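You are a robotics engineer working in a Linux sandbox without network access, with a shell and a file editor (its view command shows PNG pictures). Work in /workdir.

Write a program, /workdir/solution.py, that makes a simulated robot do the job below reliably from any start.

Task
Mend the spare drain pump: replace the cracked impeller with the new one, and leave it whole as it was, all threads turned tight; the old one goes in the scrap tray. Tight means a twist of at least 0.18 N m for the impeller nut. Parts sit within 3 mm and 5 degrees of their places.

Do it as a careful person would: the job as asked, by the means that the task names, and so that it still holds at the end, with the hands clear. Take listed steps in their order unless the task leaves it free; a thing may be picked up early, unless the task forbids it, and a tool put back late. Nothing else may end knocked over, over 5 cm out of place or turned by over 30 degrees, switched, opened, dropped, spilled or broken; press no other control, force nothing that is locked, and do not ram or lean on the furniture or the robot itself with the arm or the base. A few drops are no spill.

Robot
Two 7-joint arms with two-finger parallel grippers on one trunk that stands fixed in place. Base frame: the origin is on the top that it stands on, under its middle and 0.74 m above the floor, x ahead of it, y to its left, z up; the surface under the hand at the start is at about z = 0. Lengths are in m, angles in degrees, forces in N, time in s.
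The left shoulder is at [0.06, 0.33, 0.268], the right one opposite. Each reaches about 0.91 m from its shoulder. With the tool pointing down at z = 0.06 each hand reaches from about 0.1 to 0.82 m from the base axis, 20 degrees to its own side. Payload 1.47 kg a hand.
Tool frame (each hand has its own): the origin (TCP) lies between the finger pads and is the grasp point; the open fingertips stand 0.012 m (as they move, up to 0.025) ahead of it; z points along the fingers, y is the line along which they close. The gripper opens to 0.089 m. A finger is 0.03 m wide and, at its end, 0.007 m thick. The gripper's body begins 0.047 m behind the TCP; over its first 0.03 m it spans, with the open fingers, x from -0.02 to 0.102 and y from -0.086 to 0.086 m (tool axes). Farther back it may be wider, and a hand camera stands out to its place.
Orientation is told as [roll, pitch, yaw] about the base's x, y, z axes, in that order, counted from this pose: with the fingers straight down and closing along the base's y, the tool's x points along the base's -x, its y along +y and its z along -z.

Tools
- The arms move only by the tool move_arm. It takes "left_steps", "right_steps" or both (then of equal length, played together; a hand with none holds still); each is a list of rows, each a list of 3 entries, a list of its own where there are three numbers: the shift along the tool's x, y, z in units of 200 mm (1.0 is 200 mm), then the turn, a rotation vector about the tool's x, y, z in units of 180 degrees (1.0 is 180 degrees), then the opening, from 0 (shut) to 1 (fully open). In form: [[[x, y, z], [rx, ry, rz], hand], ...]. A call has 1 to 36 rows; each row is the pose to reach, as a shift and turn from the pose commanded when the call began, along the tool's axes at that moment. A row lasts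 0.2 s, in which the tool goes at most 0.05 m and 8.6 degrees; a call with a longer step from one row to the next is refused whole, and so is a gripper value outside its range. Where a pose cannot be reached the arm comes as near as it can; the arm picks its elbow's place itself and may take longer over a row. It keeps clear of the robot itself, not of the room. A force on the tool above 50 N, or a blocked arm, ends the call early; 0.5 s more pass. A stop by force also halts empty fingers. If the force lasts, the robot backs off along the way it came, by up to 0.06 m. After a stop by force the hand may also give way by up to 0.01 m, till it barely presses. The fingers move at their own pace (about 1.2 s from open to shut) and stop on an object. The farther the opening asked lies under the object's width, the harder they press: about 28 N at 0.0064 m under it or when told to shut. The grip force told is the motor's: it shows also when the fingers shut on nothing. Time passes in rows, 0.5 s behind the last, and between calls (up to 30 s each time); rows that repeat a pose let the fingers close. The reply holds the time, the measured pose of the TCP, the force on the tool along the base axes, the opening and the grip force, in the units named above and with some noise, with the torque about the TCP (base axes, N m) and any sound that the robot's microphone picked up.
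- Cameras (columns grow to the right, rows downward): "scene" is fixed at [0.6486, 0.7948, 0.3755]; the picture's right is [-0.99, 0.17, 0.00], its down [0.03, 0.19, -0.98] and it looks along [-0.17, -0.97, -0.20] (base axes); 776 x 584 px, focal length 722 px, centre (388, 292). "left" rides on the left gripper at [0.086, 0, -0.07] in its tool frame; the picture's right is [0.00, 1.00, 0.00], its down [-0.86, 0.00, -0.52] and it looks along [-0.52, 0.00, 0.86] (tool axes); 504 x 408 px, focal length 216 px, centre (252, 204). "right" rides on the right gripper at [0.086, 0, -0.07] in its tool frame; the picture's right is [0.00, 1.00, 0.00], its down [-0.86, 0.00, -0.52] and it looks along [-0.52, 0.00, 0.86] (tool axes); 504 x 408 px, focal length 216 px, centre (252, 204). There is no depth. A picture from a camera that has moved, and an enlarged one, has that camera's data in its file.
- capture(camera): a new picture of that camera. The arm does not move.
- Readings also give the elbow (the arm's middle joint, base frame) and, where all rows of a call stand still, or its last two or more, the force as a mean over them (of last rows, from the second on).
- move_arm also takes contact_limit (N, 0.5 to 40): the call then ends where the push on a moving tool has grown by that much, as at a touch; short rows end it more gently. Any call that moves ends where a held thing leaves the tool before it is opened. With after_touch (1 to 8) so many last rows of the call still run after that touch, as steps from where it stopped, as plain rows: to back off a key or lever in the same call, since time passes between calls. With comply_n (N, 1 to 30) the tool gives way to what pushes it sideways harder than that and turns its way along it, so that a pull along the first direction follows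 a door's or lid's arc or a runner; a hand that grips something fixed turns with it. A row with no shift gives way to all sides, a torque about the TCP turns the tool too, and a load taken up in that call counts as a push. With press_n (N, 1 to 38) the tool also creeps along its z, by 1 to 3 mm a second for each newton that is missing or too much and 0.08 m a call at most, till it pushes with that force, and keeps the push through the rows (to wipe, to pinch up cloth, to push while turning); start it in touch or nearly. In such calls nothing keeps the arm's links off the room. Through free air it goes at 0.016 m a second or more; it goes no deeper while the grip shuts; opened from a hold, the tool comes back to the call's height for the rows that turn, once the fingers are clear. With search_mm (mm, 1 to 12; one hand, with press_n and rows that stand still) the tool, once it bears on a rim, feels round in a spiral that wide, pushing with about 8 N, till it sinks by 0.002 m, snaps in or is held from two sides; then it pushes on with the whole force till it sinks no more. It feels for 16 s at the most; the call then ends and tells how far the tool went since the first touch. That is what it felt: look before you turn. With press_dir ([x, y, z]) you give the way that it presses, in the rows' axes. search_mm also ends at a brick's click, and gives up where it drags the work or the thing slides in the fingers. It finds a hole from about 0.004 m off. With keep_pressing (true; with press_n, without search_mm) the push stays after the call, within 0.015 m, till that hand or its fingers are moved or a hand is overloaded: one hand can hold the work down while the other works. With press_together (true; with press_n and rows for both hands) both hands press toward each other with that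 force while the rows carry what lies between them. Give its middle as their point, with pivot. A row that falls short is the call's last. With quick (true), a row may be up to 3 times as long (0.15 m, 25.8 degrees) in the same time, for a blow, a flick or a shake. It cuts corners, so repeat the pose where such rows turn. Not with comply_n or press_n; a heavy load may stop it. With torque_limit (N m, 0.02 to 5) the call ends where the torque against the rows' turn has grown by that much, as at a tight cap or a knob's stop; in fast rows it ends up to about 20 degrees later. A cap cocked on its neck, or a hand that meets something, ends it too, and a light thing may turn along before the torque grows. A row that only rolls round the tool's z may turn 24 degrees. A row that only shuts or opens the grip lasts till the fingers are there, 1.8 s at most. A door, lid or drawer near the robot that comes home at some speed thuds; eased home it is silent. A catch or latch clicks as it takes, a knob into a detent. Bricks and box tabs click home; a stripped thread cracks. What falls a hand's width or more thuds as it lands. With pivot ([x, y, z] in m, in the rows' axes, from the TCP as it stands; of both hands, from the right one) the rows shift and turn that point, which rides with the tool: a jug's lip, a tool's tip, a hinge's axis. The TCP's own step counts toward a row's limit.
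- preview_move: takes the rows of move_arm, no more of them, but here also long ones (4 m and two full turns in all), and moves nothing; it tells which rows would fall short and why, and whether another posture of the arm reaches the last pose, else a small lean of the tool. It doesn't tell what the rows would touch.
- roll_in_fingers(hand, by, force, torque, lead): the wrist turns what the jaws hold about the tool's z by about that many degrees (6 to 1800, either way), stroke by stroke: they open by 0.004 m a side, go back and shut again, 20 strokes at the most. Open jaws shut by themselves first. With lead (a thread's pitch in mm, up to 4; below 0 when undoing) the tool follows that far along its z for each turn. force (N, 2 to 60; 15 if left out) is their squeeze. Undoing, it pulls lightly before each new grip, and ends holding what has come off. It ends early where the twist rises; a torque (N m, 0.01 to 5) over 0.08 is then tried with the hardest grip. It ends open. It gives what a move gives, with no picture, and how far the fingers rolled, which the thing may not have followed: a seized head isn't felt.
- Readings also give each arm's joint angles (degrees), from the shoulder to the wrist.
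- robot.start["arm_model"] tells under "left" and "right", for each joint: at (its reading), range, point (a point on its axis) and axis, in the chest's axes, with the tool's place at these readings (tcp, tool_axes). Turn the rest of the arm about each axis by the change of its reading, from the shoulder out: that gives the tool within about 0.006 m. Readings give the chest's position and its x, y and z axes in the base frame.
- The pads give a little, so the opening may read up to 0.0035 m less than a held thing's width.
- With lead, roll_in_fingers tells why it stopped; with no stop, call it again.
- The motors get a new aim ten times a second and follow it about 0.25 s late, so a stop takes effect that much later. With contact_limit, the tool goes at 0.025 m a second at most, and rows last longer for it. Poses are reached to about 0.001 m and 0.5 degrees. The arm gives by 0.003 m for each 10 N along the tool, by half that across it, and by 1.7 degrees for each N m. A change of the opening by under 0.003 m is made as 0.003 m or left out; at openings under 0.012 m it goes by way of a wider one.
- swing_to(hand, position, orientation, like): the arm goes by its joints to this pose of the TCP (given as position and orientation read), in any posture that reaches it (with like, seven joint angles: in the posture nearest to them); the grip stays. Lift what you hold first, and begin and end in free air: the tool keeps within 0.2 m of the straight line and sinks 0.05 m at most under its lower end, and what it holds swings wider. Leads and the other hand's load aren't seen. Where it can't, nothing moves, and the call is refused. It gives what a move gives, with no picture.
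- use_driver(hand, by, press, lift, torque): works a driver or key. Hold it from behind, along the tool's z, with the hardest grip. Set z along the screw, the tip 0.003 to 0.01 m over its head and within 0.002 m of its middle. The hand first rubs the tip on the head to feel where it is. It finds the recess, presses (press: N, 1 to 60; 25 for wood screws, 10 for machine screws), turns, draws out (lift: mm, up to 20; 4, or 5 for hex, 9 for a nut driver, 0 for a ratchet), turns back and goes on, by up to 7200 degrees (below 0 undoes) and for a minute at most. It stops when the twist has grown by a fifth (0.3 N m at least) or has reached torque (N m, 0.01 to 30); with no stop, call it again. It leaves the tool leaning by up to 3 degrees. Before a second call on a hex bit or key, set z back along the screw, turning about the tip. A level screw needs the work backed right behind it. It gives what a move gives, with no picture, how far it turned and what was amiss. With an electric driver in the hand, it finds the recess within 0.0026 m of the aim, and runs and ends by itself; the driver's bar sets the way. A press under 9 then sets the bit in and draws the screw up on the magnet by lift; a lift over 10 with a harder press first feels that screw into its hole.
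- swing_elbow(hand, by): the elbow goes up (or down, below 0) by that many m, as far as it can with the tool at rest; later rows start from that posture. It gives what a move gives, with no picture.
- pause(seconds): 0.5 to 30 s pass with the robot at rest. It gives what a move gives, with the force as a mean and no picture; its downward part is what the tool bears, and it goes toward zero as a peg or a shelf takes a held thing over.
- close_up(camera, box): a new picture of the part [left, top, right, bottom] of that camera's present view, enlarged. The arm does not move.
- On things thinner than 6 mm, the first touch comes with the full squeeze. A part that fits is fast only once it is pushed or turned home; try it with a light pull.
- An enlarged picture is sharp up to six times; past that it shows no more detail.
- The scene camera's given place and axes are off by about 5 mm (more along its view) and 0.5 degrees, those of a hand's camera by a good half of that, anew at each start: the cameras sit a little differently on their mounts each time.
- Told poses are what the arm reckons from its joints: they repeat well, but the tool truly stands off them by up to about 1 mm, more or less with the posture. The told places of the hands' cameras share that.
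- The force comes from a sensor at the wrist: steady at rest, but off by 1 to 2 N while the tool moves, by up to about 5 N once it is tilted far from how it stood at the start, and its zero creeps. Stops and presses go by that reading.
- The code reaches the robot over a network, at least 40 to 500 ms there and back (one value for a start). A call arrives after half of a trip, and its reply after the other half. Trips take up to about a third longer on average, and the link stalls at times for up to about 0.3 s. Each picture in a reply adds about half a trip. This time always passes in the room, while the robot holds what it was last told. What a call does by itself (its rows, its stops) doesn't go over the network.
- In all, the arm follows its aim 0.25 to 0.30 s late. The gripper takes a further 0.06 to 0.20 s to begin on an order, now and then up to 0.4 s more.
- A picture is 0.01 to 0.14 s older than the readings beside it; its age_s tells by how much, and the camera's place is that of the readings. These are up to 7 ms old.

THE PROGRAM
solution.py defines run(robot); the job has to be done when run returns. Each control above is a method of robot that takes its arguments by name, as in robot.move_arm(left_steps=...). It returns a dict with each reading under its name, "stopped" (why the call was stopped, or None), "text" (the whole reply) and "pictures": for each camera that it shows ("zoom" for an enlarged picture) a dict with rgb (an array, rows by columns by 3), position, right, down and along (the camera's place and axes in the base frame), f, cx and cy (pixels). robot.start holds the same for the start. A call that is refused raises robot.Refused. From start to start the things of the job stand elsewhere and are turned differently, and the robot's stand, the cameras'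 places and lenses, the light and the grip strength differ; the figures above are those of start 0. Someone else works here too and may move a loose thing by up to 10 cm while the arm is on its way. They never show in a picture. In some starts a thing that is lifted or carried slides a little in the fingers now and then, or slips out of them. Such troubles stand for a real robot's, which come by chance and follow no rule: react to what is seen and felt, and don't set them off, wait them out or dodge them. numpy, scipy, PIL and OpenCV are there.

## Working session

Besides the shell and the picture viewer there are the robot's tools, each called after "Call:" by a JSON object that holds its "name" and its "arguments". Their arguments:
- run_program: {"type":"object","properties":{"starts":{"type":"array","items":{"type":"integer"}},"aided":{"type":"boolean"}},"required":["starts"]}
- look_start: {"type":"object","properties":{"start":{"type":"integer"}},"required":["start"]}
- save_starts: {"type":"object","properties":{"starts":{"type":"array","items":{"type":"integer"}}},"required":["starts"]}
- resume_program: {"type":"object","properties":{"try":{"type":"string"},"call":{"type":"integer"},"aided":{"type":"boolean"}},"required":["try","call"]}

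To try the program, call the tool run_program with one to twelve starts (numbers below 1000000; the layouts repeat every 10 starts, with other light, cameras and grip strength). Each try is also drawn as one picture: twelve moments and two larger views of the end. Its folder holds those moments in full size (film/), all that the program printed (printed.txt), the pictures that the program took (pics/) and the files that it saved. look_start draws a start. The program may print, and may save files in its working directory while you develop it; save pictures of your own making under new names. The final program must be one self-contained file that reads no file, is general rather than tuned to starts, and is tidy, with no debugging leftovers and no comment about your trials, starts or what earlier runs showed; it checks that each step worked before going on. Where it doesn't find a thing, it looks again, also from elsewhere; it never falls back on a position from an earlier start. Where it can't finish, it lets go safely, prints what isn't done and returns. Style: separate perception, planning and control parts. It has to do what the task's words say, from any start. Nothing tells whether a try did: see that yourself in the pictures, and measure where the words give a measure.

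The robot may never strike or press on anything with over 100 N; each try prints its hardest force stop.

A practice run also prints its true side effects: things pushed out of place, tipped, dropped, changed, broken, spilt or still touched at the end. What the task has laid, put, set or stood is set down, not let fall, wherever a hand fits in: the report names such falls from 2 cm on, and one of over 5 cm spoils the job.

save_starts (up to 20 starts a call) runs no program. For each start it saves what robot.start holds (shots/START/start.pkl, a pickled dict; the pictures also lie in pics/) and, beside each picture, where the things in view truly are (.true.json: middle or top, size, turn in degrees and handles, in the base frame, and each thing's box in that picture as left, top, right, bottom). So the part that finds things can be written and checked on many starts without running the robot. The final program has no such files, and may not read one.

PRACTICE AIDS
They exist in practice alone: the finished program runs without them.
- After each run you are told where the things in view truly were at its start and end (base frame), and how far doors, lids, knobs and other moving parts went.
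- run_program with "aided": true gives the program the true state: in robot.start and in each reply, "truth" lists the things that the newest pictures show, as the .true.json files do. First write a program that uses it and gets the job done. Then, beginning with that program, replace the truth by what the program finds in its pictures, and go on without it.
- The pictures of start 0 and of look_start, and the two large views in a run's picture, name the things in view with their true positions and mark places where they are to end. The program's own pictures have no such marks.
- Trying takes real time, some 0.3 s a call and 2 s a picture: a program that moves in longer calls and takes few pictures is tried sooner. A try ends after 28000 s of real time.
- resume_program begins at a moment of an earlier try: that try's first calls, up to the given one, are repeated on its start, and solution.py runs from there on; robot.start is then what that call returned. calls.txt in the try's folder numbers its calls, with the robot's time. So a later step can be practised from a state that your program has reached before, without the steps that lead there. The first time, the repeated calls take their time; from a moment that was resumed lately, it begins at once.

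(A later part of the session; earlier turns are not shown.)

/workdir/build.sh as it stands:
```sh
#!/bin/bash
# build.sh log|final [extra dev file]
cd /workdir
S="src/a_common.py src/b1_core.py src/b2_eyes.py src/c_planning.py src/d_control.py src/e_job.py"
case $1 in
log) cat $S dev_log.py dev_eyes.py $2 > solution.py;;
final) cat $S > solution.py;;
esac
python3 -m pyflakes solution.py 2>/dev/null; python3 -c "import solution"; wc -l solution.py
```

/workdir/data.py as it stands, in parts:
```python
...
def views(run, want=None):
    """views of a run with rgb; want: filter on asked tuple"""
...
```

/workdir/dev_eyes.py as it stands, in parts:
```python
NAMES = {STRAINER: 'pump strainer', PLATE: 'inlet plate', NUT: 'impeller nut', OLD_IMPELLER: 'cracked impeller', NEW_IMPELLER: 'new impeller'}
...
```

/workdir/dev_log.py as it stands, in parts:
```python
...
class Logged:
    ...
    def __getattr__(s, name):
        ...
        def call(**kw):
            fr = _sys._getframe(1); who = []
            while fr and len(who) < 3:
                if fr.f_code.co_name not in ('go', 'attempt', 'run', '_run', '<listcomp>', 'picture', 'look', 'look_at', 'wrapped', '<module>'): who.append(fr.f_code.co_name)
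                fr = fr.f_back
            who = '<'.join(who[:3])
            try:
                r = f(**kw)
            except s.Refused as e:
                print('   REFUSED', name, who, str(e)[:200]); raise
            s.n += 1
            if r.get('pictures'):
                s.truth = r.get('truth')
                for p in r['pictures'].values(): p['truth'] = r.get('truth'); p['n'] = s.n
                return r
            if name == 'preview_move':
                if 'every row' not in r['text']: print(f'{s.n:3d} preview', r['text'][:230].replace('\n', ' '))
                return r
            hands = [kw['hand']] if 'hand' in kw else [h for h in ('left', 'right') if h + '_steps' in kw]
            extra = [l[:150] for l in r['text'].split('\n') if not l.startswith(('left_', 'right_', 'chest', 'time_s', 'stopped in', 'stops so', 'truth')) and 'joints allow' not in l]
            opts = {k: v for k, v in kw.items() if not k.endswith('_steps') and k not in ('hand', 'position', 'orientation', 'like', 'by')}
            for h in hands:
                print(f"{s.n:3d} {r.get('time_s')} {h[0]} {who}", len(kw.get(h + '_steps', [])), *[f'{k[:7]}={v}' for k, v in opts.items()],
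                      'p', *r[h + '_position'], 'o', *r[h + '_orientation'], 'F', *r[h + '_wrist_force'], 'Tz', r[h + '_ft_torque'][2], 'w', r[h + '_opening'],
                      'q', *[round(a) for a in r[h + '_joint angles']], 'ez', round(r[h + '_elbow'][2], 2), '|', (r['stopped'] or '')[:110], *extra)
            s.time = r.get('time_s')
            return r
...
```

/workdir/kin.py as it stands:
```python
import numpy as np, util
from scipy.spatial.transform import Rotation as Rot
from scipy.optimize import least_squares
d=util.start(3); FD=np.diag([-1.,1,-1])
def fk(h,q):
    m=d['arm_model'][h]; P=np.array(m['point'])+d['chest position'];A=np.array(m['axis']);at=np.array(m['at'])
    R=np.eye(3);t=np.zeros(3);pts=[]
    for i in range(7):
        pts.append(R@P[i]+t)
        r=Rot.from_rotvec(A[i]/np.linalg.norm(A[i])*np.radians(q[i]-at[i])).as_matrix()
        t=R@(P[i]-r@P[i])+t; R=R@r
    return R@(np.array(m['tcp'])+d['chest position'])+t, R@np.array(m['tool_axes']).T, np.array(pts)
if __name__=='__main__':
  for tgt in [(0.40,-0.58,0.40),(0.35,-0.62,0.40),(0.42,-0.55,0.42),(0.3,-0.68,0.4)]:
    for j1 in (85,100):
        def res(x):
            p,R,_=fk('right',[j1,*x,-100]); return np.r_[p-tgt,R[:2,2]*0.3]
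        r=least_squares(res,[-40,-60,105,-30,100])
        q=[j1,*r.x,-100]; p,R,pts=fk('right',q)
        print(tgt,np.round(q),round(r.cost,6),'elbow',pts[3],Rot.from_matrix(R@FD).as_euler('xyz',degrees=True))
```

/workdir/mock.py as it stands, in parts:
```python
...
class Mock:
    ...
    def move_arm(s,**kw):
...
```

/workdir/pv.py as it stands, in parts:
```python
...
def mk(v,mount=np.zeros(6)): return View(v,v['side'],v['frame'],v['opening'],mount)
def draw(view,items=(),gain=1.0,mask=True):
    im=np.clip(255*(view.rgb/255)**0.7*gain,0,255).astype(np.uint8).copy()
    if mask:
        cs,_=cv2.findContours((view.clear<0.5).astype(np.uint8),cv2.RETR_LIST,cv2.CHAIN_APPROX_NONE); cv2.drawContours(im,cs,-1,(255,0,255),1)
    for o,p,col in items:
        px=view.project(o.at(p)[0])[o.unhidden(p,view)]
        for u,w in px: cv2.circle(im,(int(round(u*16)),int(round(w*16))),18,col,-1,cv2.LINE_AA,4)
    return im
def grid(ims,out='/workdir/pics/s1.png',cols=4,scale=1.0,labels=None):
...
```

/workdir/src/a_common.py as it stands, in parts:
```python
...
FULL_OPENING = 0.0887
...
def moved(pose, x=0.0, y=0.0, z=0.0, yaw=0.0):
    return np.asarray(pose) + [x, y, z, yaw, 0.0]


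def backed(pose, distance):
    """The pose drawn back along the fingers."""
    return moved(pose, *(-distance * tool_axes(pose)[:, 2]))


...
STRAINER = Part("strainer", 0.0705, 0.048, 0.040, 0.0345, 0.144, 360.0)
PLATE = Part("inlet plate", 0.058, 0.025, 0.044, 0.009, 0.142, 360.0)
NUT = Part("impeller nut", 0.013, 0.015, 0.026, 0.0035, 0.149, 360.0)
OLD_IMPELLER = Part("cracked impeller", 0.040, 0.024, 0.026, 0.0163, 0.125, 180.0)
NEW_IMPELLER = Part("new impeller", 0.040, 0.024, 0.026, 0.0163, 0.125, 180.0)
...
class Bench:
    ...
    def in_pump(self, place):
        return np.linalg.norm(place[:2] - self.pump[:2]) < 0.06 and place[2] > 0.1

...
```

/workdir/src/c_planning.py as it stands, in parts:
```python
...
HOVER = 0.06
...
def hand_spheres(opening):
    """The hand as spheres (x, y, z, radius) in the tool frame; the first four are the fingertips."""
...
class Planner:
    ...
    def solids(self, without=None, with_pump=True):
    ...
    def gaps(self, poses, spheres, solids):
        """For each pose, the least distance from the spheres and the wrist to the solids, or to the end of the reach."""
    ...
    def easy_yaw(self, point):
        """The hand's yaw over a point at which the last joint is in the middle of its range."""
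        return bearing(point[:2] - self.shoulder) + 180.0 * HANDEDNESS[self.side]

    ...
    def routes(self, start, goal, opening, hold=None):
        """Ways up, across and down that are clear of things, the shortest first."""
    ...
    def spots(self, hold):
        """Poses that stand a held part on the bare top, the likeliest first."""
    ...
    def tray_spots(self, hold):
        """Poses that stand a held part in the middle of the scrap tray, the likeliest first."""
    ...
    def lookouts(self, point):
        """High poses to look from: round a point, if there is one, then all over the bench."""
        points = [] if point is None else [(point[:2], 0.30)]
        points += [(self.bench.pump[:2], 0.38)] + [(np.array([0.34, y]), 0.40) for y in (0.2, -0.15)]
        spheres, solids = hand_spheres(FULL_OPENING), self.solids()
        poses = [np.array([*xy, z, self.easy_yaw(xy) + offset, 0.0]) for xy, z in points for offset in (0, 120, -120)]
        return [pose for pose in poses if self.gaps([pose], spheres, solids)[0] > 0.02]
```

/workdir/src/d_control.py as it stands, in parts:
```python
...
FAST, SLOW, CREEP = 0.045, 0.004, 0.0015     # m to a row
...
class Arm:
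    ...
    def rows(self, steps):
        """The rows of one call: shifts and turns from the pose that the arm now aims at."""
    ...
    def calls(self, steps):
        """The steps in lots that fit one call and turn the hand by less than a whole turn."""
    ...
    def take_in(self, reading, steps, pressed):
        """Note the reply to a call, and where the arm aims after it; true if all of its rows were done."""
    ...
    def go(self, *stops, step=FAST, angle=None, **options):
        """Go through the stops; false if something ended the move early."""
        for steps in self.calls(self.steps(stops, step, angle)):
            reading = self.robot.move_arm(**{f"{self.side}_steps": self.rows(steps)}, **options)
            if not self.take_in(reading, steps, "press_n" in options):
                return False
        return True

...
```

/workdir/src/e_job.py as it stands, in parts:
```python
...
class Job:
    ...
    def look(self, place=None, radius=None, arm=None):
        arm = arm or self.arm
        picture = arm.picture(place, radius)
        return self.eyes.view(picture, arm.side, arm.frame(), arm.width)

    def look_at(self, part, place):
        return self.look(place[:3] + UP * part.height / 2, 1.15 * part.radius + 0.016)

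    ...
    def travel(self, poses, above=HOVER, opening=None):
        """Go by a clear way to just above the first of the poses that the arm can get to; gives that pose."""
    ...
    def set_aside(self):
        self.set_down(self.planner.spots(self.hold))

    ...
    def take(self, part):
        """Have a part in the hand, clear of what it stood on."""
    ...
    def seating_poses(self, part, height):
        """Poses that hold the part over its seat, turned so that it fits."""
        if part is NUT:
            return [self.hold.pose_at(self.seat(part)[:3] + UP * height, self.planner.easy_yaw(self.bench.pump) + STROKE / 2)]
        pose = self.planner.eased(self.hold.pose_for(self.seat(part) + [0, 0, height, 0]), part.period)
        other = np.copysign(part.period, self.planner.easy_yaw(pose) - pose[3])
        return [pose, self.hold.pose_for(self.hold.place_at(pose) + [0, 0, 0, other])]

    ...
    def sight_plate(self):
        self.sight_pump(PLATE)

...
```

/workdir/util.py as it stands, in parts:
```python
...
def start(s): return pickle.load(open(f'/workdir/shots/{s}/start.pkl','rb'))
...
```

```bash
cd /workdir && cat > t17.py <<'E'
from kin import *
np.set_printoptions(precision=2,suppress=True,linewidth=170)
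rng=np.random.default_rng(0); lim=np.array(d['arm_model']['right']['range'])
for tgt,b in [((0.33,0.06,0.38),90),((0.33,0.06,0.38),110),((0.33,0.06,0.38),70),((0.36,0.10,0.38),55)]:
  z=np.array([np.cos(np.radians(b)),np.sin(np.radians(b)),0]); print(tgt,b)
  for back in (0.03,0.15):
    sols=[]
    for k in range(14):
        def res(q):
            p,R,pts=fk('right',q); return np.r_[(p-(np.array(tgt)-back*z))*10,R[:,2]-z,R[2,0],0.02*(0.6-pts[3][2]),1e-5*q[2]]
        r=least_squares(res,np.clip(np.array([85,-61,-51,88,-56,124,-100])+rng.normal(0,45,7),lim[:,0]+9,lim[:,1]-9),bounds=(lim[:,0]+5,lim[:,1]-5),max_nfev=60)
        if np.abs(r.fun[:7]).max()<0.01 and not any(np.abs(r.x[:6]-s[:6]).max()<25 for s in sols): sols.append(r.x); p,R,pts=fk('right',r.x); print('  ',back,np.round(r.x),'elbow',pts[3],'wrist',pts[4],'camera side',R[:,0])
E
python3 t17.py
```

```text
(0.33, 0.06, 0.38) 90
   0.03 [113. -71. -56. 150.  80.   2. -42.] elbow [ 0.21 -0.56  0.39] wrist [ 0.27 -0.22  0.43] camera side [ 1.  0. -0.]
   0.03 [ 116.  -80.  -68.  160.    6.   -7. -162.] elbow [ 0.23 -0.57  0.34] wrist [ 0.26 -0.22  0.36] camera side [-1.  0.  0.]
   0.03 [ 31. -28.  -2. 151. 106.  66. -37.] elbow [-0.02 -0.38  0.55] wrist [ 0.27 -0.22  0.43] camera side [ 1.  0. -0.]
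   0.03 [ 118.  -82.  -83.  153.  -67.   -4. -103.] elbow [ 0.24 -0.56  0.32] wrist [ 0.31 -0.22  0.31] camera side [-1.  0.  0.]
   0.03 [ 58. -31. -25. 151. 102.  53. -41.] elbow [ 0.02 -0.43  0.54] wrist [ 0.27 -0.22  0.43] camera side [ 1.  0. -0.]
   0.03 [116. -79. -59. 155.  51.  -6. -19.] elbow [ 0.23 -0.56  0.35] wrist [ 0.26 -0.22  0.4 ] camera side [ 1.  0. -0.]
   0.03 [ 155.   41. -137.  154.  118.   94.  153.] elbow [-0.07 -0.23  0.51] wrist [ 0.26 -0.22  0.41] camera side [-1. -0.  0.]
   0.03 [ 120.   89. -114.  159.  164.  130. -170.] elbow [-0.05 -0.05  0.29] wrist [ 0.26 -0.22  0.37] camera side [-1. -0.  0.]
   0.03 [ 124.  -76.  -74.  131. -169.  -13. -170.] elbow [ 0.26 -0.53  0.35] wrist [ 0.4  -0.22  0.39] camera side [ 1. -0. -0.]
   0.15 [  81.  -87.  -63.  165.   18.   23. -170.] elbow [ 0.06 -0.62  0.31] wrist [ 0.26 -0.34  0.37] camera side [-1.  0.  0.]
   0.15 [ 35. -41. -29. 158.  80.  70. -31.] elbow [-0.06 -0.44  0.52] wrist [ 0.26 -0.34  0.42] camera side [ 1.  0. -0.]
   0.15 [ 86. -97. -71. 165. -13.  22.  32.] elbow [ 0.09 -0.63  0.25] wrist [ 0.27 -0.34  0.34] camera side [ 1. -0. -0.]
   0.15 [-59. -52.  43. 158. 106. 130. 152.] elbow [-0.02 -0.13  0.48] wrist [ 0.26 -0.34  0.42] camera side [-1. -0.  0.]
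   0.15 [ 95. -15. -94. 145. -97. -77. -55.] elbow [ 0.12 -0.4   0.55] wrist [ 0.37 -0.34  0.32] camera side [-1.  0. -0.]
   0.15 [ 75. -75. -55. 162.  46.  30.  -9.] elbow [ 0.03 -0.61  0.37] wrist [ 0.26 -0.34  0.39] camera side [ 1. -0.  0.]
(0.33, 0.06, 0.38) 110
   0.03 [ 120.  -83.  -73.  143.    8.   26. -170.] elbow [ 0.25 -0.56  0.32] wrist [ 0.35 -0.23  0.37] camera side [-0.94 -0.34  0.  ]
   0.03 [  97.   91. -105.  143. -170.  155. -156.] elbow [ 0.07 -0.03  0.28] wrist [ 0.36 -0.22  0.35] camera side [-0.94 -0.34  0.  ]
   0.03 [ 92. -25. -64. 136.  78.  69. -34.] elbow [ 0.11 -0.43  0.54] wrist [ 0.37 -0.22  0.42] camera side [ 0.94  0.34 -0.  ]
   0.03 [-57. -29.  66. 136. 105. 116. 146.] elbow [ 0.03 -0.2   0.53] wrist [ 0.37 -0.22  0.42] camera side [-0.94 -0.34  0.  ]
   0.15 [ 45.  -7. -44. 131.  75. 102. 143.] elbow [ 0.09 -0.35  0.56] wrist [ 0.41 -0.33  0.43] camera side [-0.94 -0.34  0.  ]
   0.15 [ 108.   14. -114.  131.   84.  118.  -39.] elbow [ 0.09 -0.27  0.56] wrist [ 0.41 -0.33  0.43] camera side [ 0.94  0.34 -0.  ]
   0.15 [ 103.  -86.  -74.  138.    8.   48. -170.] elbow [ 0.17 -0.6   0.3 ] wrist [ 0.4  -0.34  0.37] camera side [-0.94 -0.34  0.  ]
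   0.15 [  9.  -5.  -9. 131.  77. 106. -38.] elbow [ 0.09 -0.33  0.56] wrist [ 0.41 -0.33  0.43] camera side [ 0.94  0.34 -0.  ]
   0.15 [ 93. -52. -75. 135.  46.  64. -19.] elbow [ 0.12 -0.55  0.46] wrist [ 0.4  -0.34  0.4 ] camera side [0.94 0.34 0.  ]
(0.33, 0.06, 0.38) 70
   0.03 [ 112.  -45.  -64.  167.  -14.  -46. -121.] elbow [ 0.18 -0.49  0.49] wrist [ 0.2  -0.19  0.31] camera side [-0.94  0.34  0.  ]
   0.03 [ 50. -39.  -2. 156. 138.  34. -55.] elbow [-0.03 -0.44  0.53] wrist [ 0.19 -0.19  0.44] camera side [ 0.94 -0.34 -0.  ]
   0.03 [ -30.  -94.   62.  166.  153.   87. -170.] elbow [-0.17 -0.14  0.27] wrist [ 0.16 -0.17  0.37] camera side [-0.94  0.34  0.  ]
   0.03 [ 110.  -67.  -62.  149. -170.   14.   26.] elbow [ 0.19 -0.56  0.41] wrist [ 0.3  -0.22  0.41] camera side [-0.94  0.34  0.  ]
   0.03 [ 77. -42. -27. 153. 146.  23. -77.] elbow [ 0.05 -0.49  0.52] wrist [ 0.22 -0.19  0.45] camera side [ 0.94 -0.34 -0.  ]
   0.15 [  79.  -85.  -71.  168. -119.   -2.  -41.] elbow [ 0.05 -0.62  0.31] wrist [ 0.25 -0.33  0.33] camera side [-0.94  0.34 -0.  ]
   0.15 [  80.  -81.  -62.  162. -145.   -5.   -6.] elbow [ 0.06 -0.62  0.34] wrist [ 0.27 -0.34  0.37] camera side [-0.94  0.34  0.  ]
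   0.15 [ 44. -77.  -7. 176. 102.  28. 160.] elbow [-0.13 -0.53  0.39] wrist [ 0.13 -0.29  0.41] camera side [-0.94  0.34 -0.  ]
   0.15 [  81.  -80.  -52.  159. -170.   -6. -151.] elbow [ 0.06 -0.62  0.35] wrist [ 0.26 -0.34  0.42] camera side [ 0.94 -0.34  0.  ]
(0.36, 0.1, 0.38) 55
   0.03 [ 21. -33.  33. 147. 170.  30. -64.] elbow [-0.07 -0.35  0.54] wrist [ 0.17 -0.11  0.45] camera side [ 0.82 -0.57 -0.  ]
   0.03 [ 103.  -11.  -44.  158.    5.  -61. -100.] elbow [ 0.1  -0.34  0.56] wrist [ 0.19 -0.12  0.31] camera side [-0.82  0.57  0.  ]
   0.03 [  90.  -34.  -34.  147. -169.   30.   63.] elbow [ 0.09 -0.46  0.54] wrist [ 0.23 -0.15  0.45] camera side [-0.82  0.57  0.  ]
   0.03 [ 60.  -8.  -4. 159.   1. -61. -91.] elbow [ 0.07 -0.32  0.57] wrist [ 0.2  -0.13  0.3 ] camera side [-0.82  0.57  0.  ]
   0.03 [-12. -64.  63. 150. 156.  42. -16.] elbow [-0.18 -0.23  0.42] wrist [ 0.14 -0.08  0.4 ] camera side [ 0.82 -0.57 -0.  ]
   0.03 [ 133.  -24.  -67.  158.   13.  -63. -119.] elbow [ 0.17 -0.37  0.54] wrist [ 0.17 -0.11  0.31] camera side [-0.82  0.57 -0.  ]
   0.15 [  78.  -66.  -30.  166. -154.   20. -142.] elbow [ 0.03 -0.58  0.43] wrist [ 0.18 -0.26  0.43] camera side [ 0.82 -0.57  0.  ]
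   0.15 [-17. -57.  42. 176. -39. -72. 148.] elbow [-0.14 -0.23  0.46] wrist [ 0.19 -0.26  0.34] camera side [ 0.82 -0.57 -0.  ]
   0.15 [127. -56. -42. 176.  39. -72.  33.] elbow [ 0.22 -0.48  0.46] wrist [ 0.08 -0.19  0.34] camera side [ 0.82 -0.57  0.  ]
   0.15 [ 39. -62.  21. 164. 161.  17. -53.] elbow [-0.14 -0.46  0.45] wrist [ 0.09 -0.2   0.44] camera side [ 0.82 -0.57  0.  ]
   0.15 [ 102.  -92.  -56.  173. -139.   41.  170.] elbow [ 0.16 -0.61  0.28] wrist [ 0.19 -0.27  0.37] camera side [ 0.82 -0.57  0.  ]
```

```bash
cd /workdir && sed -i "s/'w', r\[h + '_opening'\],/'w', r[h + '_opening'], 'g', r[h + '_finger_force'],/" dev_log.py && cat > dev_drop.py <<'E'

# ---- practice only: let each part go on its way, and photograph where it lands
def _drop(job, part):
    rng = job.rng
    job.take(part)
    hold, arm = job.hold, job.arm
    goal = (job.planner.tray_spots(hold) if part is OLD_IMPELLER else job.seating_poses(part, 0.042) if part is NEW_IMPELLER else job.planner.spots(hold))[0]
    way = next(job.planner.routes(arm.pose, backed(goal, HOVER), arm.width, hold))
    fast = rng.random() < 0.5
    steps = arm.steps(way, step=FAST if fast else 0.02)
    d = np.array([np.linalg.norm(p[:2] - job.bench.pump[:2]) for p, _ in steps])
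    want = rng.uniform(0.0, 0.17)
    k = int(np.argmin(np.abs(d - want)))
    steps = [(p, o if i <= k else part.width + 0.03) for i, (p, o) in enumerate(steps) if i <= k + 5 and p[2] >= min(steps[k][0][2], steps[i - 1][0][2] if i <= k else 9) - 0.02 or i <= k]
    for lot in arm.calls(steps):
        arm.take_in(job.robot.move_arm(**{f"{arm.side}_steps": arm.rows(lot)}), lot, False)
    job.hold = None
    arm.go(FULL_OPENING, moved(arm.pose, z=0.04))
    t = None
    for pose in [None, *job.planner.lookouts(steps[k][0])[:3], *job.planner.lookouts(None)[3::3]]:
        if pose is not None:
            if t is not None and pose[2] > 0.35: break
            try: job.travel([pose], 0.0, FULL_OPENING)
            except Trouble: continue
        v = job.look(); v.rec['asked'].append(('locate', part.name, None))
        v.rec['bench'] = _pickle.dumps({k: v for k, v in vars(job.bench).items() if k not in ('room', 'places')})
        now = next((t for t in v.rec['truth'] if t['name'] == NAMES[part]), None)
        if now:
            t = now; p = np.array([*t['centre'][:2], t['centre'][2] - part.height / 2, 0])
            if np.linalg.norm(p[:3] - v.position) < 0.6: job.look_at(part, p).rec['asked'].append(('far', part.name, p))
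    print('!!', part.name[:8], 'fast' if fast else 'slow', f'd {d[k]:.2f} z {steps[k][0][2]:.2f} ->', t and (t['centre'], t['tilt']))
    if t and t['centre'][2] > -0.1:
        job.bench.places[part] = p
        poses = [np.array([*p[:2], t['foot_top_z'][1] + h, job.planner.easy_yaw(p) + o, 0]) for h in (0.07, 0.13, 0.2) for o in (0, 70, -70, 140, -140)]
        poses = [q for q in poses if job.planner.gaps([q], hand_spheres(FULL_OPENING), job.planner.solids())[0] > 0.012]
        for q in poses[:2]:
            try: job.travel([q], 0.0, FULL_OPENING)
            except Trouble: continue
            job.look_at(part, p).rec['asked'].append(('near', part.name, p))
        if job.bench.in_pump(p):
            if t['tilt'] > 8: raise SystemExit
            job.set_aside() if job.take(part) else job.set_aside()


def _steps(job):
    job.rng = np.random.default_rng(int(job.robot.start['pictures']['scene']['rgb'].sum()))
    def step(part):
        def f():
            if not getattr(job, 'over', 0):
                try: _drop(job, part)
                except SystemExit: job.over = 1
        f.__name__ = part.name.replace(' ', '_'); return ('', f)
    def sight():
        if not getattr(job, 'over', 0): job.sight_plate()
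    return [('', job.survey), ('', job.sight_strainer), step(STRAINER), ('', sight), step(PLATE), step(NUT), step(OLD_IMPELLER), step(NEW_IMPELLER)]


Job.steps = _steps
E
./build.sh log dev_drop.py
```

```text
1742 solution.py
```

Call:
{"name": "run_program", "arguments": {"starts": [51,60], "aided": true}}

```text
start 51: the program ran to its end; ended at 337 s after 251 calls; force stops 0; side effects: pm impeller old was dropped, not set down; picture: runs/026_start51/film.png
truly, at the start (base frame, m): new impeller middle [0.05, -0.121, 0.012], turned -70.0 degrees; pump strainer middle [0.13, 0.08, 0.168], turned -90.0 degrees; scrap tray inside top [0.23, -0.119, 0.004], turned -82.0 degrees; drain pump leaflet middle [0.452, -0.12, 0.133], turned -97.0 degrees
truly, at the end (base frame, m): new impeller middle [0.314, 0.254, 0.012], turned -31.0 degrees; inlet plate middle [0.241, 0.123, 0.021], turned -73.0 degrees; pump strainer middle [0.529, 0.278, 0.024], turned -16.0 degrees; cracked impeller middle [0.255, 0.013, 0.013], turned -159.0 degrees; scrap tray inside top [0.23, -0.119, 0.004], turned -82.0 degrees
strainer 55 !! strainer slow d 0.12 z 0.24 -> ([0.529, 0.278, 0.024], 180)
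inlet_plate 104 !! inlet pl fast d 0.09 z 0.21 -> ([0.236, 0.126, 0.022], 9)
impeller_nut 158 !! impeller fast d 0.08 z 0.23 -> ([0.243, 0.121, 0.013], 90)
cracked_impeller 193 !! cracked  fast d 0.04 z 0.22 -> ([0.255, 0.013, 0.013], 178)
new_impeller 226 !! new impe slow d 0.00 z 0.27 -> ([0.13, 0.08, 0.137], 0)
withdraw 251 The pump is mended.

start 60: the program ran to its end; ended at 292 s after 158 calls; force stops 0; side effects: none; picture: runs/026_start60/film.png
truly, at the start (base frame, m): new impeller middle [0.531, 0.046, 0.012], turned -113.0 degrees; inlet plate middle [0.424, -0.13, 0.155], turned 90.0 degrees; pump strainer middle [0.42, -0.13, 0.168], turned 90.0 degrees; scrap tray inside top [0.374, 0.104, 0.004], turned 99.0 degrees; drain pump leaflet middle [0.177, 0.009, 0.133], turned 90.0 degrees; scrap tray middle [0.374, 0.104, 0.014], turned 99.0 degrees
truly, at the end (base frame, m): new impeller middle [0.531, 0.046, 0.012], turned -113.0 degrees; inlet plate middle [0.423, -0.353, 0.021], turned -62.0 degrees; impeller nut middle [0.456, -0.139, 0.148], turned 43.0 degrees; pump strainer middle [0.439, -0.457, 0.024], turned -30.0 degrees; cracked impeller middle [0.42, -0.13, 0.137], turned 90.0 degrees; scrap tray inside top [0.374, 0.104, 0.004], turned 99.0 degrees; drain pump leaflet middle [0.177, 0.009, 0.133], turned 90.0 degrees
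strainer 36 Trouble: the strainer slipped from the fingers.
strainer 62 !! strainer slow d 0.07 z 0.24 -> None
inlet_plate 98 !! inlet pl fast d 0.11 z 0.21 -> ([0.423, -0.353, 0.021], 151)
impeller_nut 149 !! impeller fast d 0.01 z 0.23 -> ([0.456, -0.139, 0.148], 171)
withdraw 158 The pump is mended.
```

Call:
{"name": "run_program", "arguments": {"starts": [52,53,54,55,56,57,58,59,70,61,62,64], "aided": true}}

```text
start 52: the program ran to its end; ended at 366 s after 211 calls; force stops 0; side effects: pm impeller old was dropped, not set down; picture: runs/027_start52/film.png
truly, at the start (base frame, m): new impeller middle [0.001, -0.127, 0.012], turned -135.0 degrees; pump strainer middle [0.13, 0.08, 0.168], turned -90.0 degrees; scrap tray inside top [0.175, -0.158, 0.004], turned -114.0 degrees; drain pump leaflet middle [0.452, -0.016, 0.133], turned -86.0 degrees
truly, at the end (base frame, m): 
strainer 58 !! strainer fast d 0.06 z 0.24 -> None
inlet_plate 102 !! inlet pl fast d 0.08 z 0.21 -> None
impeller_nut 151 !! impeller fast d 0.16 z 0.23 -> None
cracked_impeller 181 !! cracked  fast d 0.08 z 0.21 -> None
new_impeller 209 !! new impe slow d 0.16 z 0.27 -> None
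withdraw 211 The pump is mended.

start 53: the program ran to its end; ended at 379 s after 255 calls; force stops 0; side effects: pm impeller old was dropped, not set down; picture: runs/027_start53/film.png
truly, at the start (base frame, m): new impeller middle [0.046, -0.228, 0.012], turned 91.0 degrees; pump strainer middle [0.13, 0.08, 0.168], turned -90.0 degrees; scrap tray inside top [0.201, -0.1, 0.004], turned -89.0 degrees; drain pump leaflet middle [0.438, -0.05, 0.133], turned -101.0 degrees; scrap tray middle [0.201, -0.1, 0.014], turned -89.0 degrees
truly, at the end (base frame, m): new impeller middle [0.093, -0.077, 0.012], turned 101.0 degrees; inlet plate middle [0.227, 0.114, 0.04], turned -74.0 degrees; impeller nut middle [0.34, 0.002, 0.013], turned 110.0 degrees; cracked impeller middle [0.186, -0.071, 0.016], turned -47.0 degrees; scrap tray inside top [0.201, -0.1, 0.004], turned -89.0 degrees; scrap tray middle [0.201, -0.1, 0.014], turned -89.0 degrees
strainer 56 !! strainer fast d 0.03 z 0.24 -> ([0.313, 0.138, 0.024], 180)
inlet_plate 90 Trouble: the inlet plate slipped from the fingers.
inlet_plate 118 !! inlet pl fast d 0.05 z 0.21 -> ([0.227, 0.114, 0.04], 15)
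impeller_nut 173 !! impeller fast d 0.04 z 0.23 -> ([0.34, 0.002, 0.013], 90)
cracked_impeller 204 !! cracked  slow d 0.11 z 0.22 -> ([0.186, -0.071, 0.016], 0)
new_impeller 218 Trouble: the fingers missed the new impeller.
new_impeller 246 !! new impe fast d 0.12 z 0.27 -> ([0.093, -0.077, 0.012], 0)
withdraw 255 The pump is mended.

start 54: the program ran to its end; ended at 378 s after 227 calls; force stops 0; side effects: none; picture: runs/027_start54/film.png
truly, at the start (base frame, m): new impeller middle [0.003, -0.203, 0.012], turned 77.0 degrees; inlet plate middle [0.126, 0.03, 0.155], turned -90.0 degrees; pump strainer middle [0.13, 0.03, 0.168], turned -90.0 degrees; scrap tray inside top [0.205, -0.215, 0.004], turned -105.0 degrees; drain pump leaflet middle [0.433, -0.209, 0.133], turned -85.0 degrees
truly, at the end (base frame, m): new impeller middle [0.003, -0.203, 0.012], turned 77.0 degrees; inlet plate middle [0.277, 0.037, 0.03], turned -113.0 degrees; impeller nut middle [0.315, 0.267, 0.008], turned -141.0 degrees; pump strainer middle [0.331, 0.136, 0.024], turned -47.0 degrees; cracked impeller middle [0.148, 0.018, 0.164], turned -92.0 degrees; scrap tray inside top [0.205, -0.215, 0.004], turned -105.0 degrees
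strainer 53 !! strainer fast d 0.00 z 0.24 -> ([0.13, 0.03, 0.169], 0)
inlet_plate 116 !! inlet pl slow d 0.07 z 0.21 -> ([0.277, 0.037, 0.03], 19)
impeller_nut 170 !! impeller fast d 0.00 z 0.23 -> ([0.13, 0.03, 0.163], 0)
cracked_impeller 218 !! cracked  slow d 0.02 z 0.22 -> ([0.148, 0.018, 0.164], 16)
withdraw 227 The pump is mended.

start 55: the program ran to its end; ended at 162 s after 115 calls; force stops 0; side effects: none; picture: runs/027_start55/film.png
truly, at the start (base frame, m): new impeller middle [0.0, -0.17, 0.012], turned 152.0 degrees; pump strainer middle [0.13, 0.08, 0.168], turned -90.0 degrees; scrap tray inside top [0.191, -0.151, 0.004], turned -102.0 degrees; drain pump leaflet middle [0.424, -0.006, 0.133], turned -83.0 degrees
truly, at the end (base frame, m): new impeller middle [0.0, -0.17, 0.012], turned 152.0 degrees; inlet plate middle [0.157, 0.097, 0.172], turned -82.0 degrees; impeller nut middle [0.13, 0.08, 0.157], turned -90.0 degrees; pump strainer middle [0.249, 0.175, 0.024], turned 179.0 degrees; cracked impeller middle [0.13, 0.08, 0.137], turned -90.0 degrees; scrap tray inside top [0.191, -0.151, 0.004], turned -102.0 degrees; drain pump leaflet middle [0.429, -0.007, 0.133], turned -84.0 degrees
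strainer 54 !! strainer fast d 0.13 z 0.24 -> ([0.249, 0.175, 0.024], 180)
inlet_plate 105 !! inlet pl fast d 0.02 z 0.21 -> ([0.157, 0.097, 0.172], 15)
withdraw 115 The pump is mended.

start 56: the program ran to its end; ended at 448 s after 241 calls; force stops 0; side effects: pm impeller is still touched; picture: runs/027_start56/film.png
truly, at the start (base frame, m): new impeller middle [0.012, -0.179, 0.012], turned 174.0 degrees; pump strainer middle [0.13, 0.08, 0.168], turned -90.0 degrees; scrap tray inside top [0.178, -0.15, 0.004], turned -123.0 degrees; drain pump leaflet middle [0.436, -0.176, 0.133], turned -99.0 degrees
truly, at the end (base frame, m): new impeller middle [0.055, -0.267, -0.005], turned 4.0 degrees; inlet plate middle [0.292, 0.05, 0.016], turned -133.0 degrees; impeller nut middle [0.272, 0.15, 0.039], turned 68.0 degrees; pump strainer middle [0.339, 0.143, 0.024], turned -35.0 degrees; cracked impeller middle [0.329, 0.315, 0.012], turned -3.0 degrees; scrap tray inside top [0.178, -0.15, 0.004], turned -123.0 degrees; scrap tray middle [0.178, -0.15, 0.014], turned -123.0 degrees
strainer 55 !! strainer fast d 0.18 z 0.24 -> ([0.339, 0.143, 0.024], 0)
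inlet_plate 103 !! inlet pl fast d 0.04 z 0.21 -> ([0.292, 0.05, 0.016], 169)
impeller_nut 155 !! impeller slow d 0.15 z 0.23 -> ([0.272, 0.15, 0.039], 0)
cracked_impeller 191 !! cracked  slow d 0.04 z 0.22 -> ([0.142, 0.025, 0.162], 0)
new_impeller 238 !! new impe slow d 0.10 z 0.27 -> ([0.054, -0.267, -0.005], 86)
withdraw 241 The pump is mended.

start 57: the program ran to its end; ended at 456 s after 397 calls; force stops 0; side effects: none; picture: runs/027_start57/film.png
truly, at the start (base frame, m): new impeller middle [0.071, -0.195, 0.012], turned -12.0 degrees; inlet plate middle [0.126, 0.08, 0.155], turned -90.0 degrees; pump strainer middle [0.13, 0.08, 0.168], turned -90.0 degrees; scrap tray inside top [0.205, -0.183, 0.004], turned -87.0 degrees; drain pump leaflet middle [0.438, -0.146, 0.133], turned -80.0 degrees
truly, at the end (base frame, m): 
strainer 59 !! strainer fast d 0.14 z 0.24 -> None
inlet_plate 103 !! inlet pl fast d 0.02 z 0.21 -> None
impeller_nut 167 Trouble: the impeller nut is nowhere to be seen.
withdraw 397 Not done: ; ; .

start 58: the program ran to its end; ended at 333 s after 241 calls; force stops 0; side effects: none; picture: runs/027_start58/film.png
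truly, at the start (base frame, m): new impeller middle [0.08, -0.2, 0.012], turned -50.0 degrees; pump strainer middle [0.13, 0.03, 0.168], turned -90.0 degrees; scrap tray inside top [0.257, -0.187, 0.004], turned -121.0 degrees; drain pump leaflet middle [0.476, -0.176, 0.133], turned -93.0 degrees; scrap tray middle [0.257, -0.187, 0.014], turned -121.0 degrees
truly, at the end (base frame, m): new impeller middle [0.101, -0.107, 0.018], turned 3.0 degrees; inlet plate middle [0.343, 0.228, 0.013], turned -32.0 degrees; impeller nut middle [0.314, -0.076, 0.008], turned -32.0 degrees; pump strainer middle [0.36, -0.001, 0.027], turned -129.0 degrees; cracked impeller middle [0.464, 0.15, 0.012], turned -36.0 degrees; scrap tray inside top [0.257, -0.187, 0.004], turned -121.0 degrees; scrap tray middle [0.257, -0.187, 0.014], turned -121.0 degrees
strainer 54 !! strainer fast d 0.03 z 0.24 -> ([0.359, 0.0, 0.027], 169)
inlet_plate 100 !! inlet pl slow d 0.09 z 0.21 -> ([0.343, 0.228, 0.013], 0)
impeller_nut 153 !! impeller slow d 0.08 z 0.23 -> ([0.314, -0.076, 0.008], 180)
cracked_impeller 185 !! cracked  fast d 0.00 z 0.22 -> ([0.13, 0.03, 0.137], 0)
new_impeller 232 !! new impe fast d 0.15 z 0.27 -> ([0.101, -0.107, 0.018], 9)
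withdraw 241 The pump is mended.

start 59: the program ran to its end; ended at 374 s after 269 calls; force stops 0; side effects: pm impeller old was dropped, not set down; picture: runs/027_start59/film.png
truly, at the start (base frame, m): new impeller middle [0.002, -0.141, 0.012], turned 121.0 degrees; pump strainer middle [0.13, 0.08, 0.168], turned -90.0 degrees; scrap tray inside top [0.16, -0.189, 0.004], turned -97.0 degrees; drain pump leaflet middle [0.409, -0.08, 0.133], turned -98.0 degrees
truly, at the end (base frame, m): new impeller middle [0.112, -0.076, 0.021], turned 96.0 degrees; inlet plate middle [0.508, 0.326, 0.013], turned -34.0 degrees; impeller nut middle [0.267, 0.198, 0.008], turned 33.0 degrees; pump strainer middle [0.34, 0.329, 0.024], turned -26.0 degrees; cracked impeller middle [0.172, -0.066, 0.012], turned -65.0 degrees; scrap tray inside top [0.158, -0.202, 0.004], turned -92.0 degrees; scrap tray middle [0.158, -0.202, 0.014], turned -92.0 degrees; drain pump leaflet middle [0.409, -0.08, 0.133], turned -98.0 degrees
strainer 55 !! strainer fast d 0.03 z 0.24 -> ([0.166, 0.107, 0.171], 6)
inlet_plate 128 !! inlet pl slow d 0.00 z 0.21 -> ([0.126, 0.08, 0.155], 0)
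impeller_nut 196 !! impeller slow d 0.17 z 0.23 -> ([0.267, 0.198, 0.008], 0)
cracked_impeller 229 !! cracked  fast d 0.07 z 0.21 -> ([0.171, -0.066, 0.012], 0)
new_impeller 260 !! new impe slow d 0.11 z 0.27 -> ([0.112, -0.076, 0.021], 13)
withdraw 269 The pump is mended.

start 70: the program ran to its end; ended at 307 s after 212 calls; force stops 0; side effects: pm impeller old was dropped, not set down; picture: runs/027_start70/film.png
truly, at the start (base frame, m): new impeller middle [0.531, 0.046, 0.012], turned -113.0 degrees; inlet plate middle [0.424, -0.13, 0.155], turned 90.0 degrees; pump strainer middle [0.42, -0.13, 0.168], turned 90.0 degrees; scrap tray inside top [0.374, 0.104, 0.004], turned 99.0 degrees; drain pump leaflet middle [0.177, 0.009, 0.133], turned 90.0 degrees; scrap tray middle [0.374, 0.104, 0.014], turned 99.0 degrees
truly, at the end (base frame, m): 
strainer 51 !! strainer fast d 0.00 z 0.24 -> ([0.42, -0.13, 0.169], 0)
inlet_plate 109 !! inlet pl slow d 0.06 z 0.21 -> None
impeller_nut 153 !! impeller fast d 0.15 z 0.23 -> ([0.539, -0.234, 0.008], 180)
cracked_impeller 186 !! cracked  fast d 0.08 z 0.21 -> None
new_impeller 210 !! new impe fast d 0.10 z 0.27 -> None
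withdraw 212 The pump is mended.

start 61: the program ran to its end; ended at 334 s after 221 calls; force stops 1, the hardest at 50 N; side effects: pm impeller old was dropped, not set down; pm impeller does not stay where it was left; picture: runs/027_start61/film.png
truly, at the start (base frame, m): new impeller middle [0.05, -0.121, 0.012], turned -70.0 degrees; pump strainer middle [0.13, 0.08, 0.168], turned -90.0 degrees; scrap tray inside top [0.23, -0.119, 0.004], turned -82.0 degrees; drain pump leaflet middle [0.452, -0.12, 0.133], turned -97.0 degrees
truly, at the end (base frame, m): 
strainer 56 !! strainer fast d 0.03 z 0.24 -> ([0.311, 0.246, 0.024], 180)
inlet_plate 104 !! inlet pl fast d 0.05 z 0.21 -> ([0.312, 0.085, 0.013], 180)
impeller_nut 160 !! impeller slow d 0.13 z 0.23 -> None
cracked_impeller 190 !! cracked  fast d 0.07 z 0.21 -> None
new_impeller 219 !! new impe slow d 0.10 z 0.27 -> None
withdraw 221 The pump is mended.

start 62: the program ran to its end; ended at 298 s after 189 calls; force stops 0; side effects: none; picture: runs/027_start62/film.png
truly, at the start (base frame, m): new impeller middle [0.001, -0.127, 0.012], turned -135.0 degrees; inlet plate middle [0.126, 0.08, 0.155], turned -90.0 degrees; pump strainer middle [0.13, 0.08, 0.168], turned -90.0 degrees; scrap tray inside top [0.175, -0.158, 0.004], turned -114.0 degrees; drain pump leaflet middle [0.452, -0.016, 0.133], turned -86.0 degrees
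truly, at the end (base frame, m): 
strainer 54 !! strainer fast d 0.09 z 0.24 -> ([0.332, 0.288, 0.024], 180)
inlet_plate 105 !! inlet pl slow d 0.08 z 0.21 -> None
impeller_nut 156 !! impeller fast d 0.04 z 0.23 -> None
cracked_impeller 164 Trouble: the fingers missed the cracked impeller.
withdraw 189 Not done: ; .

start 64: the program ran to its end; ended at 333 s after 218 calls; force stops 0; side effects: pm impeller old was dropped, not set down; picture: runs/027_start64/film.png
truly, at the start (base frame, m): new impeller middle [0.003, -0.203, 0.012], turned 77.0 degrees; inlet plate middle [0.126, 0.03, 0.155], turned -90.0 degrees; pump strainer middle [0.13, 0.03, 0.168], turned -90.0 degrees; scrap tray inside top [0.205, -0.215, 0.004], turned -105.0 degrees; drain pump leaflet middle [0.433, -0.209, 0.133], turned -85.0 degrees
truly, at the end (base frame, m): new impeller middle [-0.103, -0.152, -0.01], turned 21.0 degrees; inlet plate middle [0.369, 0.077, 0.013], turned -112.0 degrees; impeller nut middle [0.312, 0.106, 0.008], turned -36.0 degrees; pump strainer middle [0.47, 0.199, 0.024], turned -53.0 degrees; cracked impeller middle [0.239, -0.1, 0.018], turned -76.0 degrees; scrap tray inside top [0.205, -0.215, 0.004], turned -105.0 degrees; scrap tray middle [0.205, -0.215, 0.014], turned -105.0 degrees
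strainer 53 !! strainer fast d 0.07 z 0.24 -> ([0.47, 0.199, 0.024], 180)
inlet_plate 99 !! inlet pl slow d 0.03 z 0.21 -> ([0.367, 0.078, 0.013], 180)
impeller_nut 151 !! impeller slow d 0.16 z 0.23 -> ([0.312, 0.106, 0.008], 0)
cracked_impeller 183 !! cracked  slow d 0.12 z 0.22 -> ([0.239, -0.1, 0.018], 9)
new_impeller 215 !! new impe fast d 0.12 z 0.27 -> ([-0.103, -0.145, -0.01], 93)
withdraw 218 The pump is mended.
```

```bash
cd /workdir && cat > t18.py <<'E'
from pv import *
import sys
ims=[];L=[]
for r,parts in [('027_start52',['strainer','inlet plate']),('027_start57',['strainer']),('027_start70',['inlet plate']),('027_start61',['impeller nut']),('027_start62',['inlet plate']),('027_start56',['new impeller']),('027_start64',['new impeller']),('026_start60',['strainer'])]:
    for p in parts:
        V=data.views(r,lambda a:a[0] in('locate','near','far') and a[1]==p)
        V=[v for v in V if v['asked'][0][0]!='locate'][:2] or V[1:4:2]
        for v in V: ims.append(draw(mk(v),mask=False)); L.append(r[-2:]+' '+p+' '+str(len(v['truth'])))
grid(ims[:20],cols=5,labels=L,scale=0.78)
E
python3 t18.py
```

```text
(no output)
```

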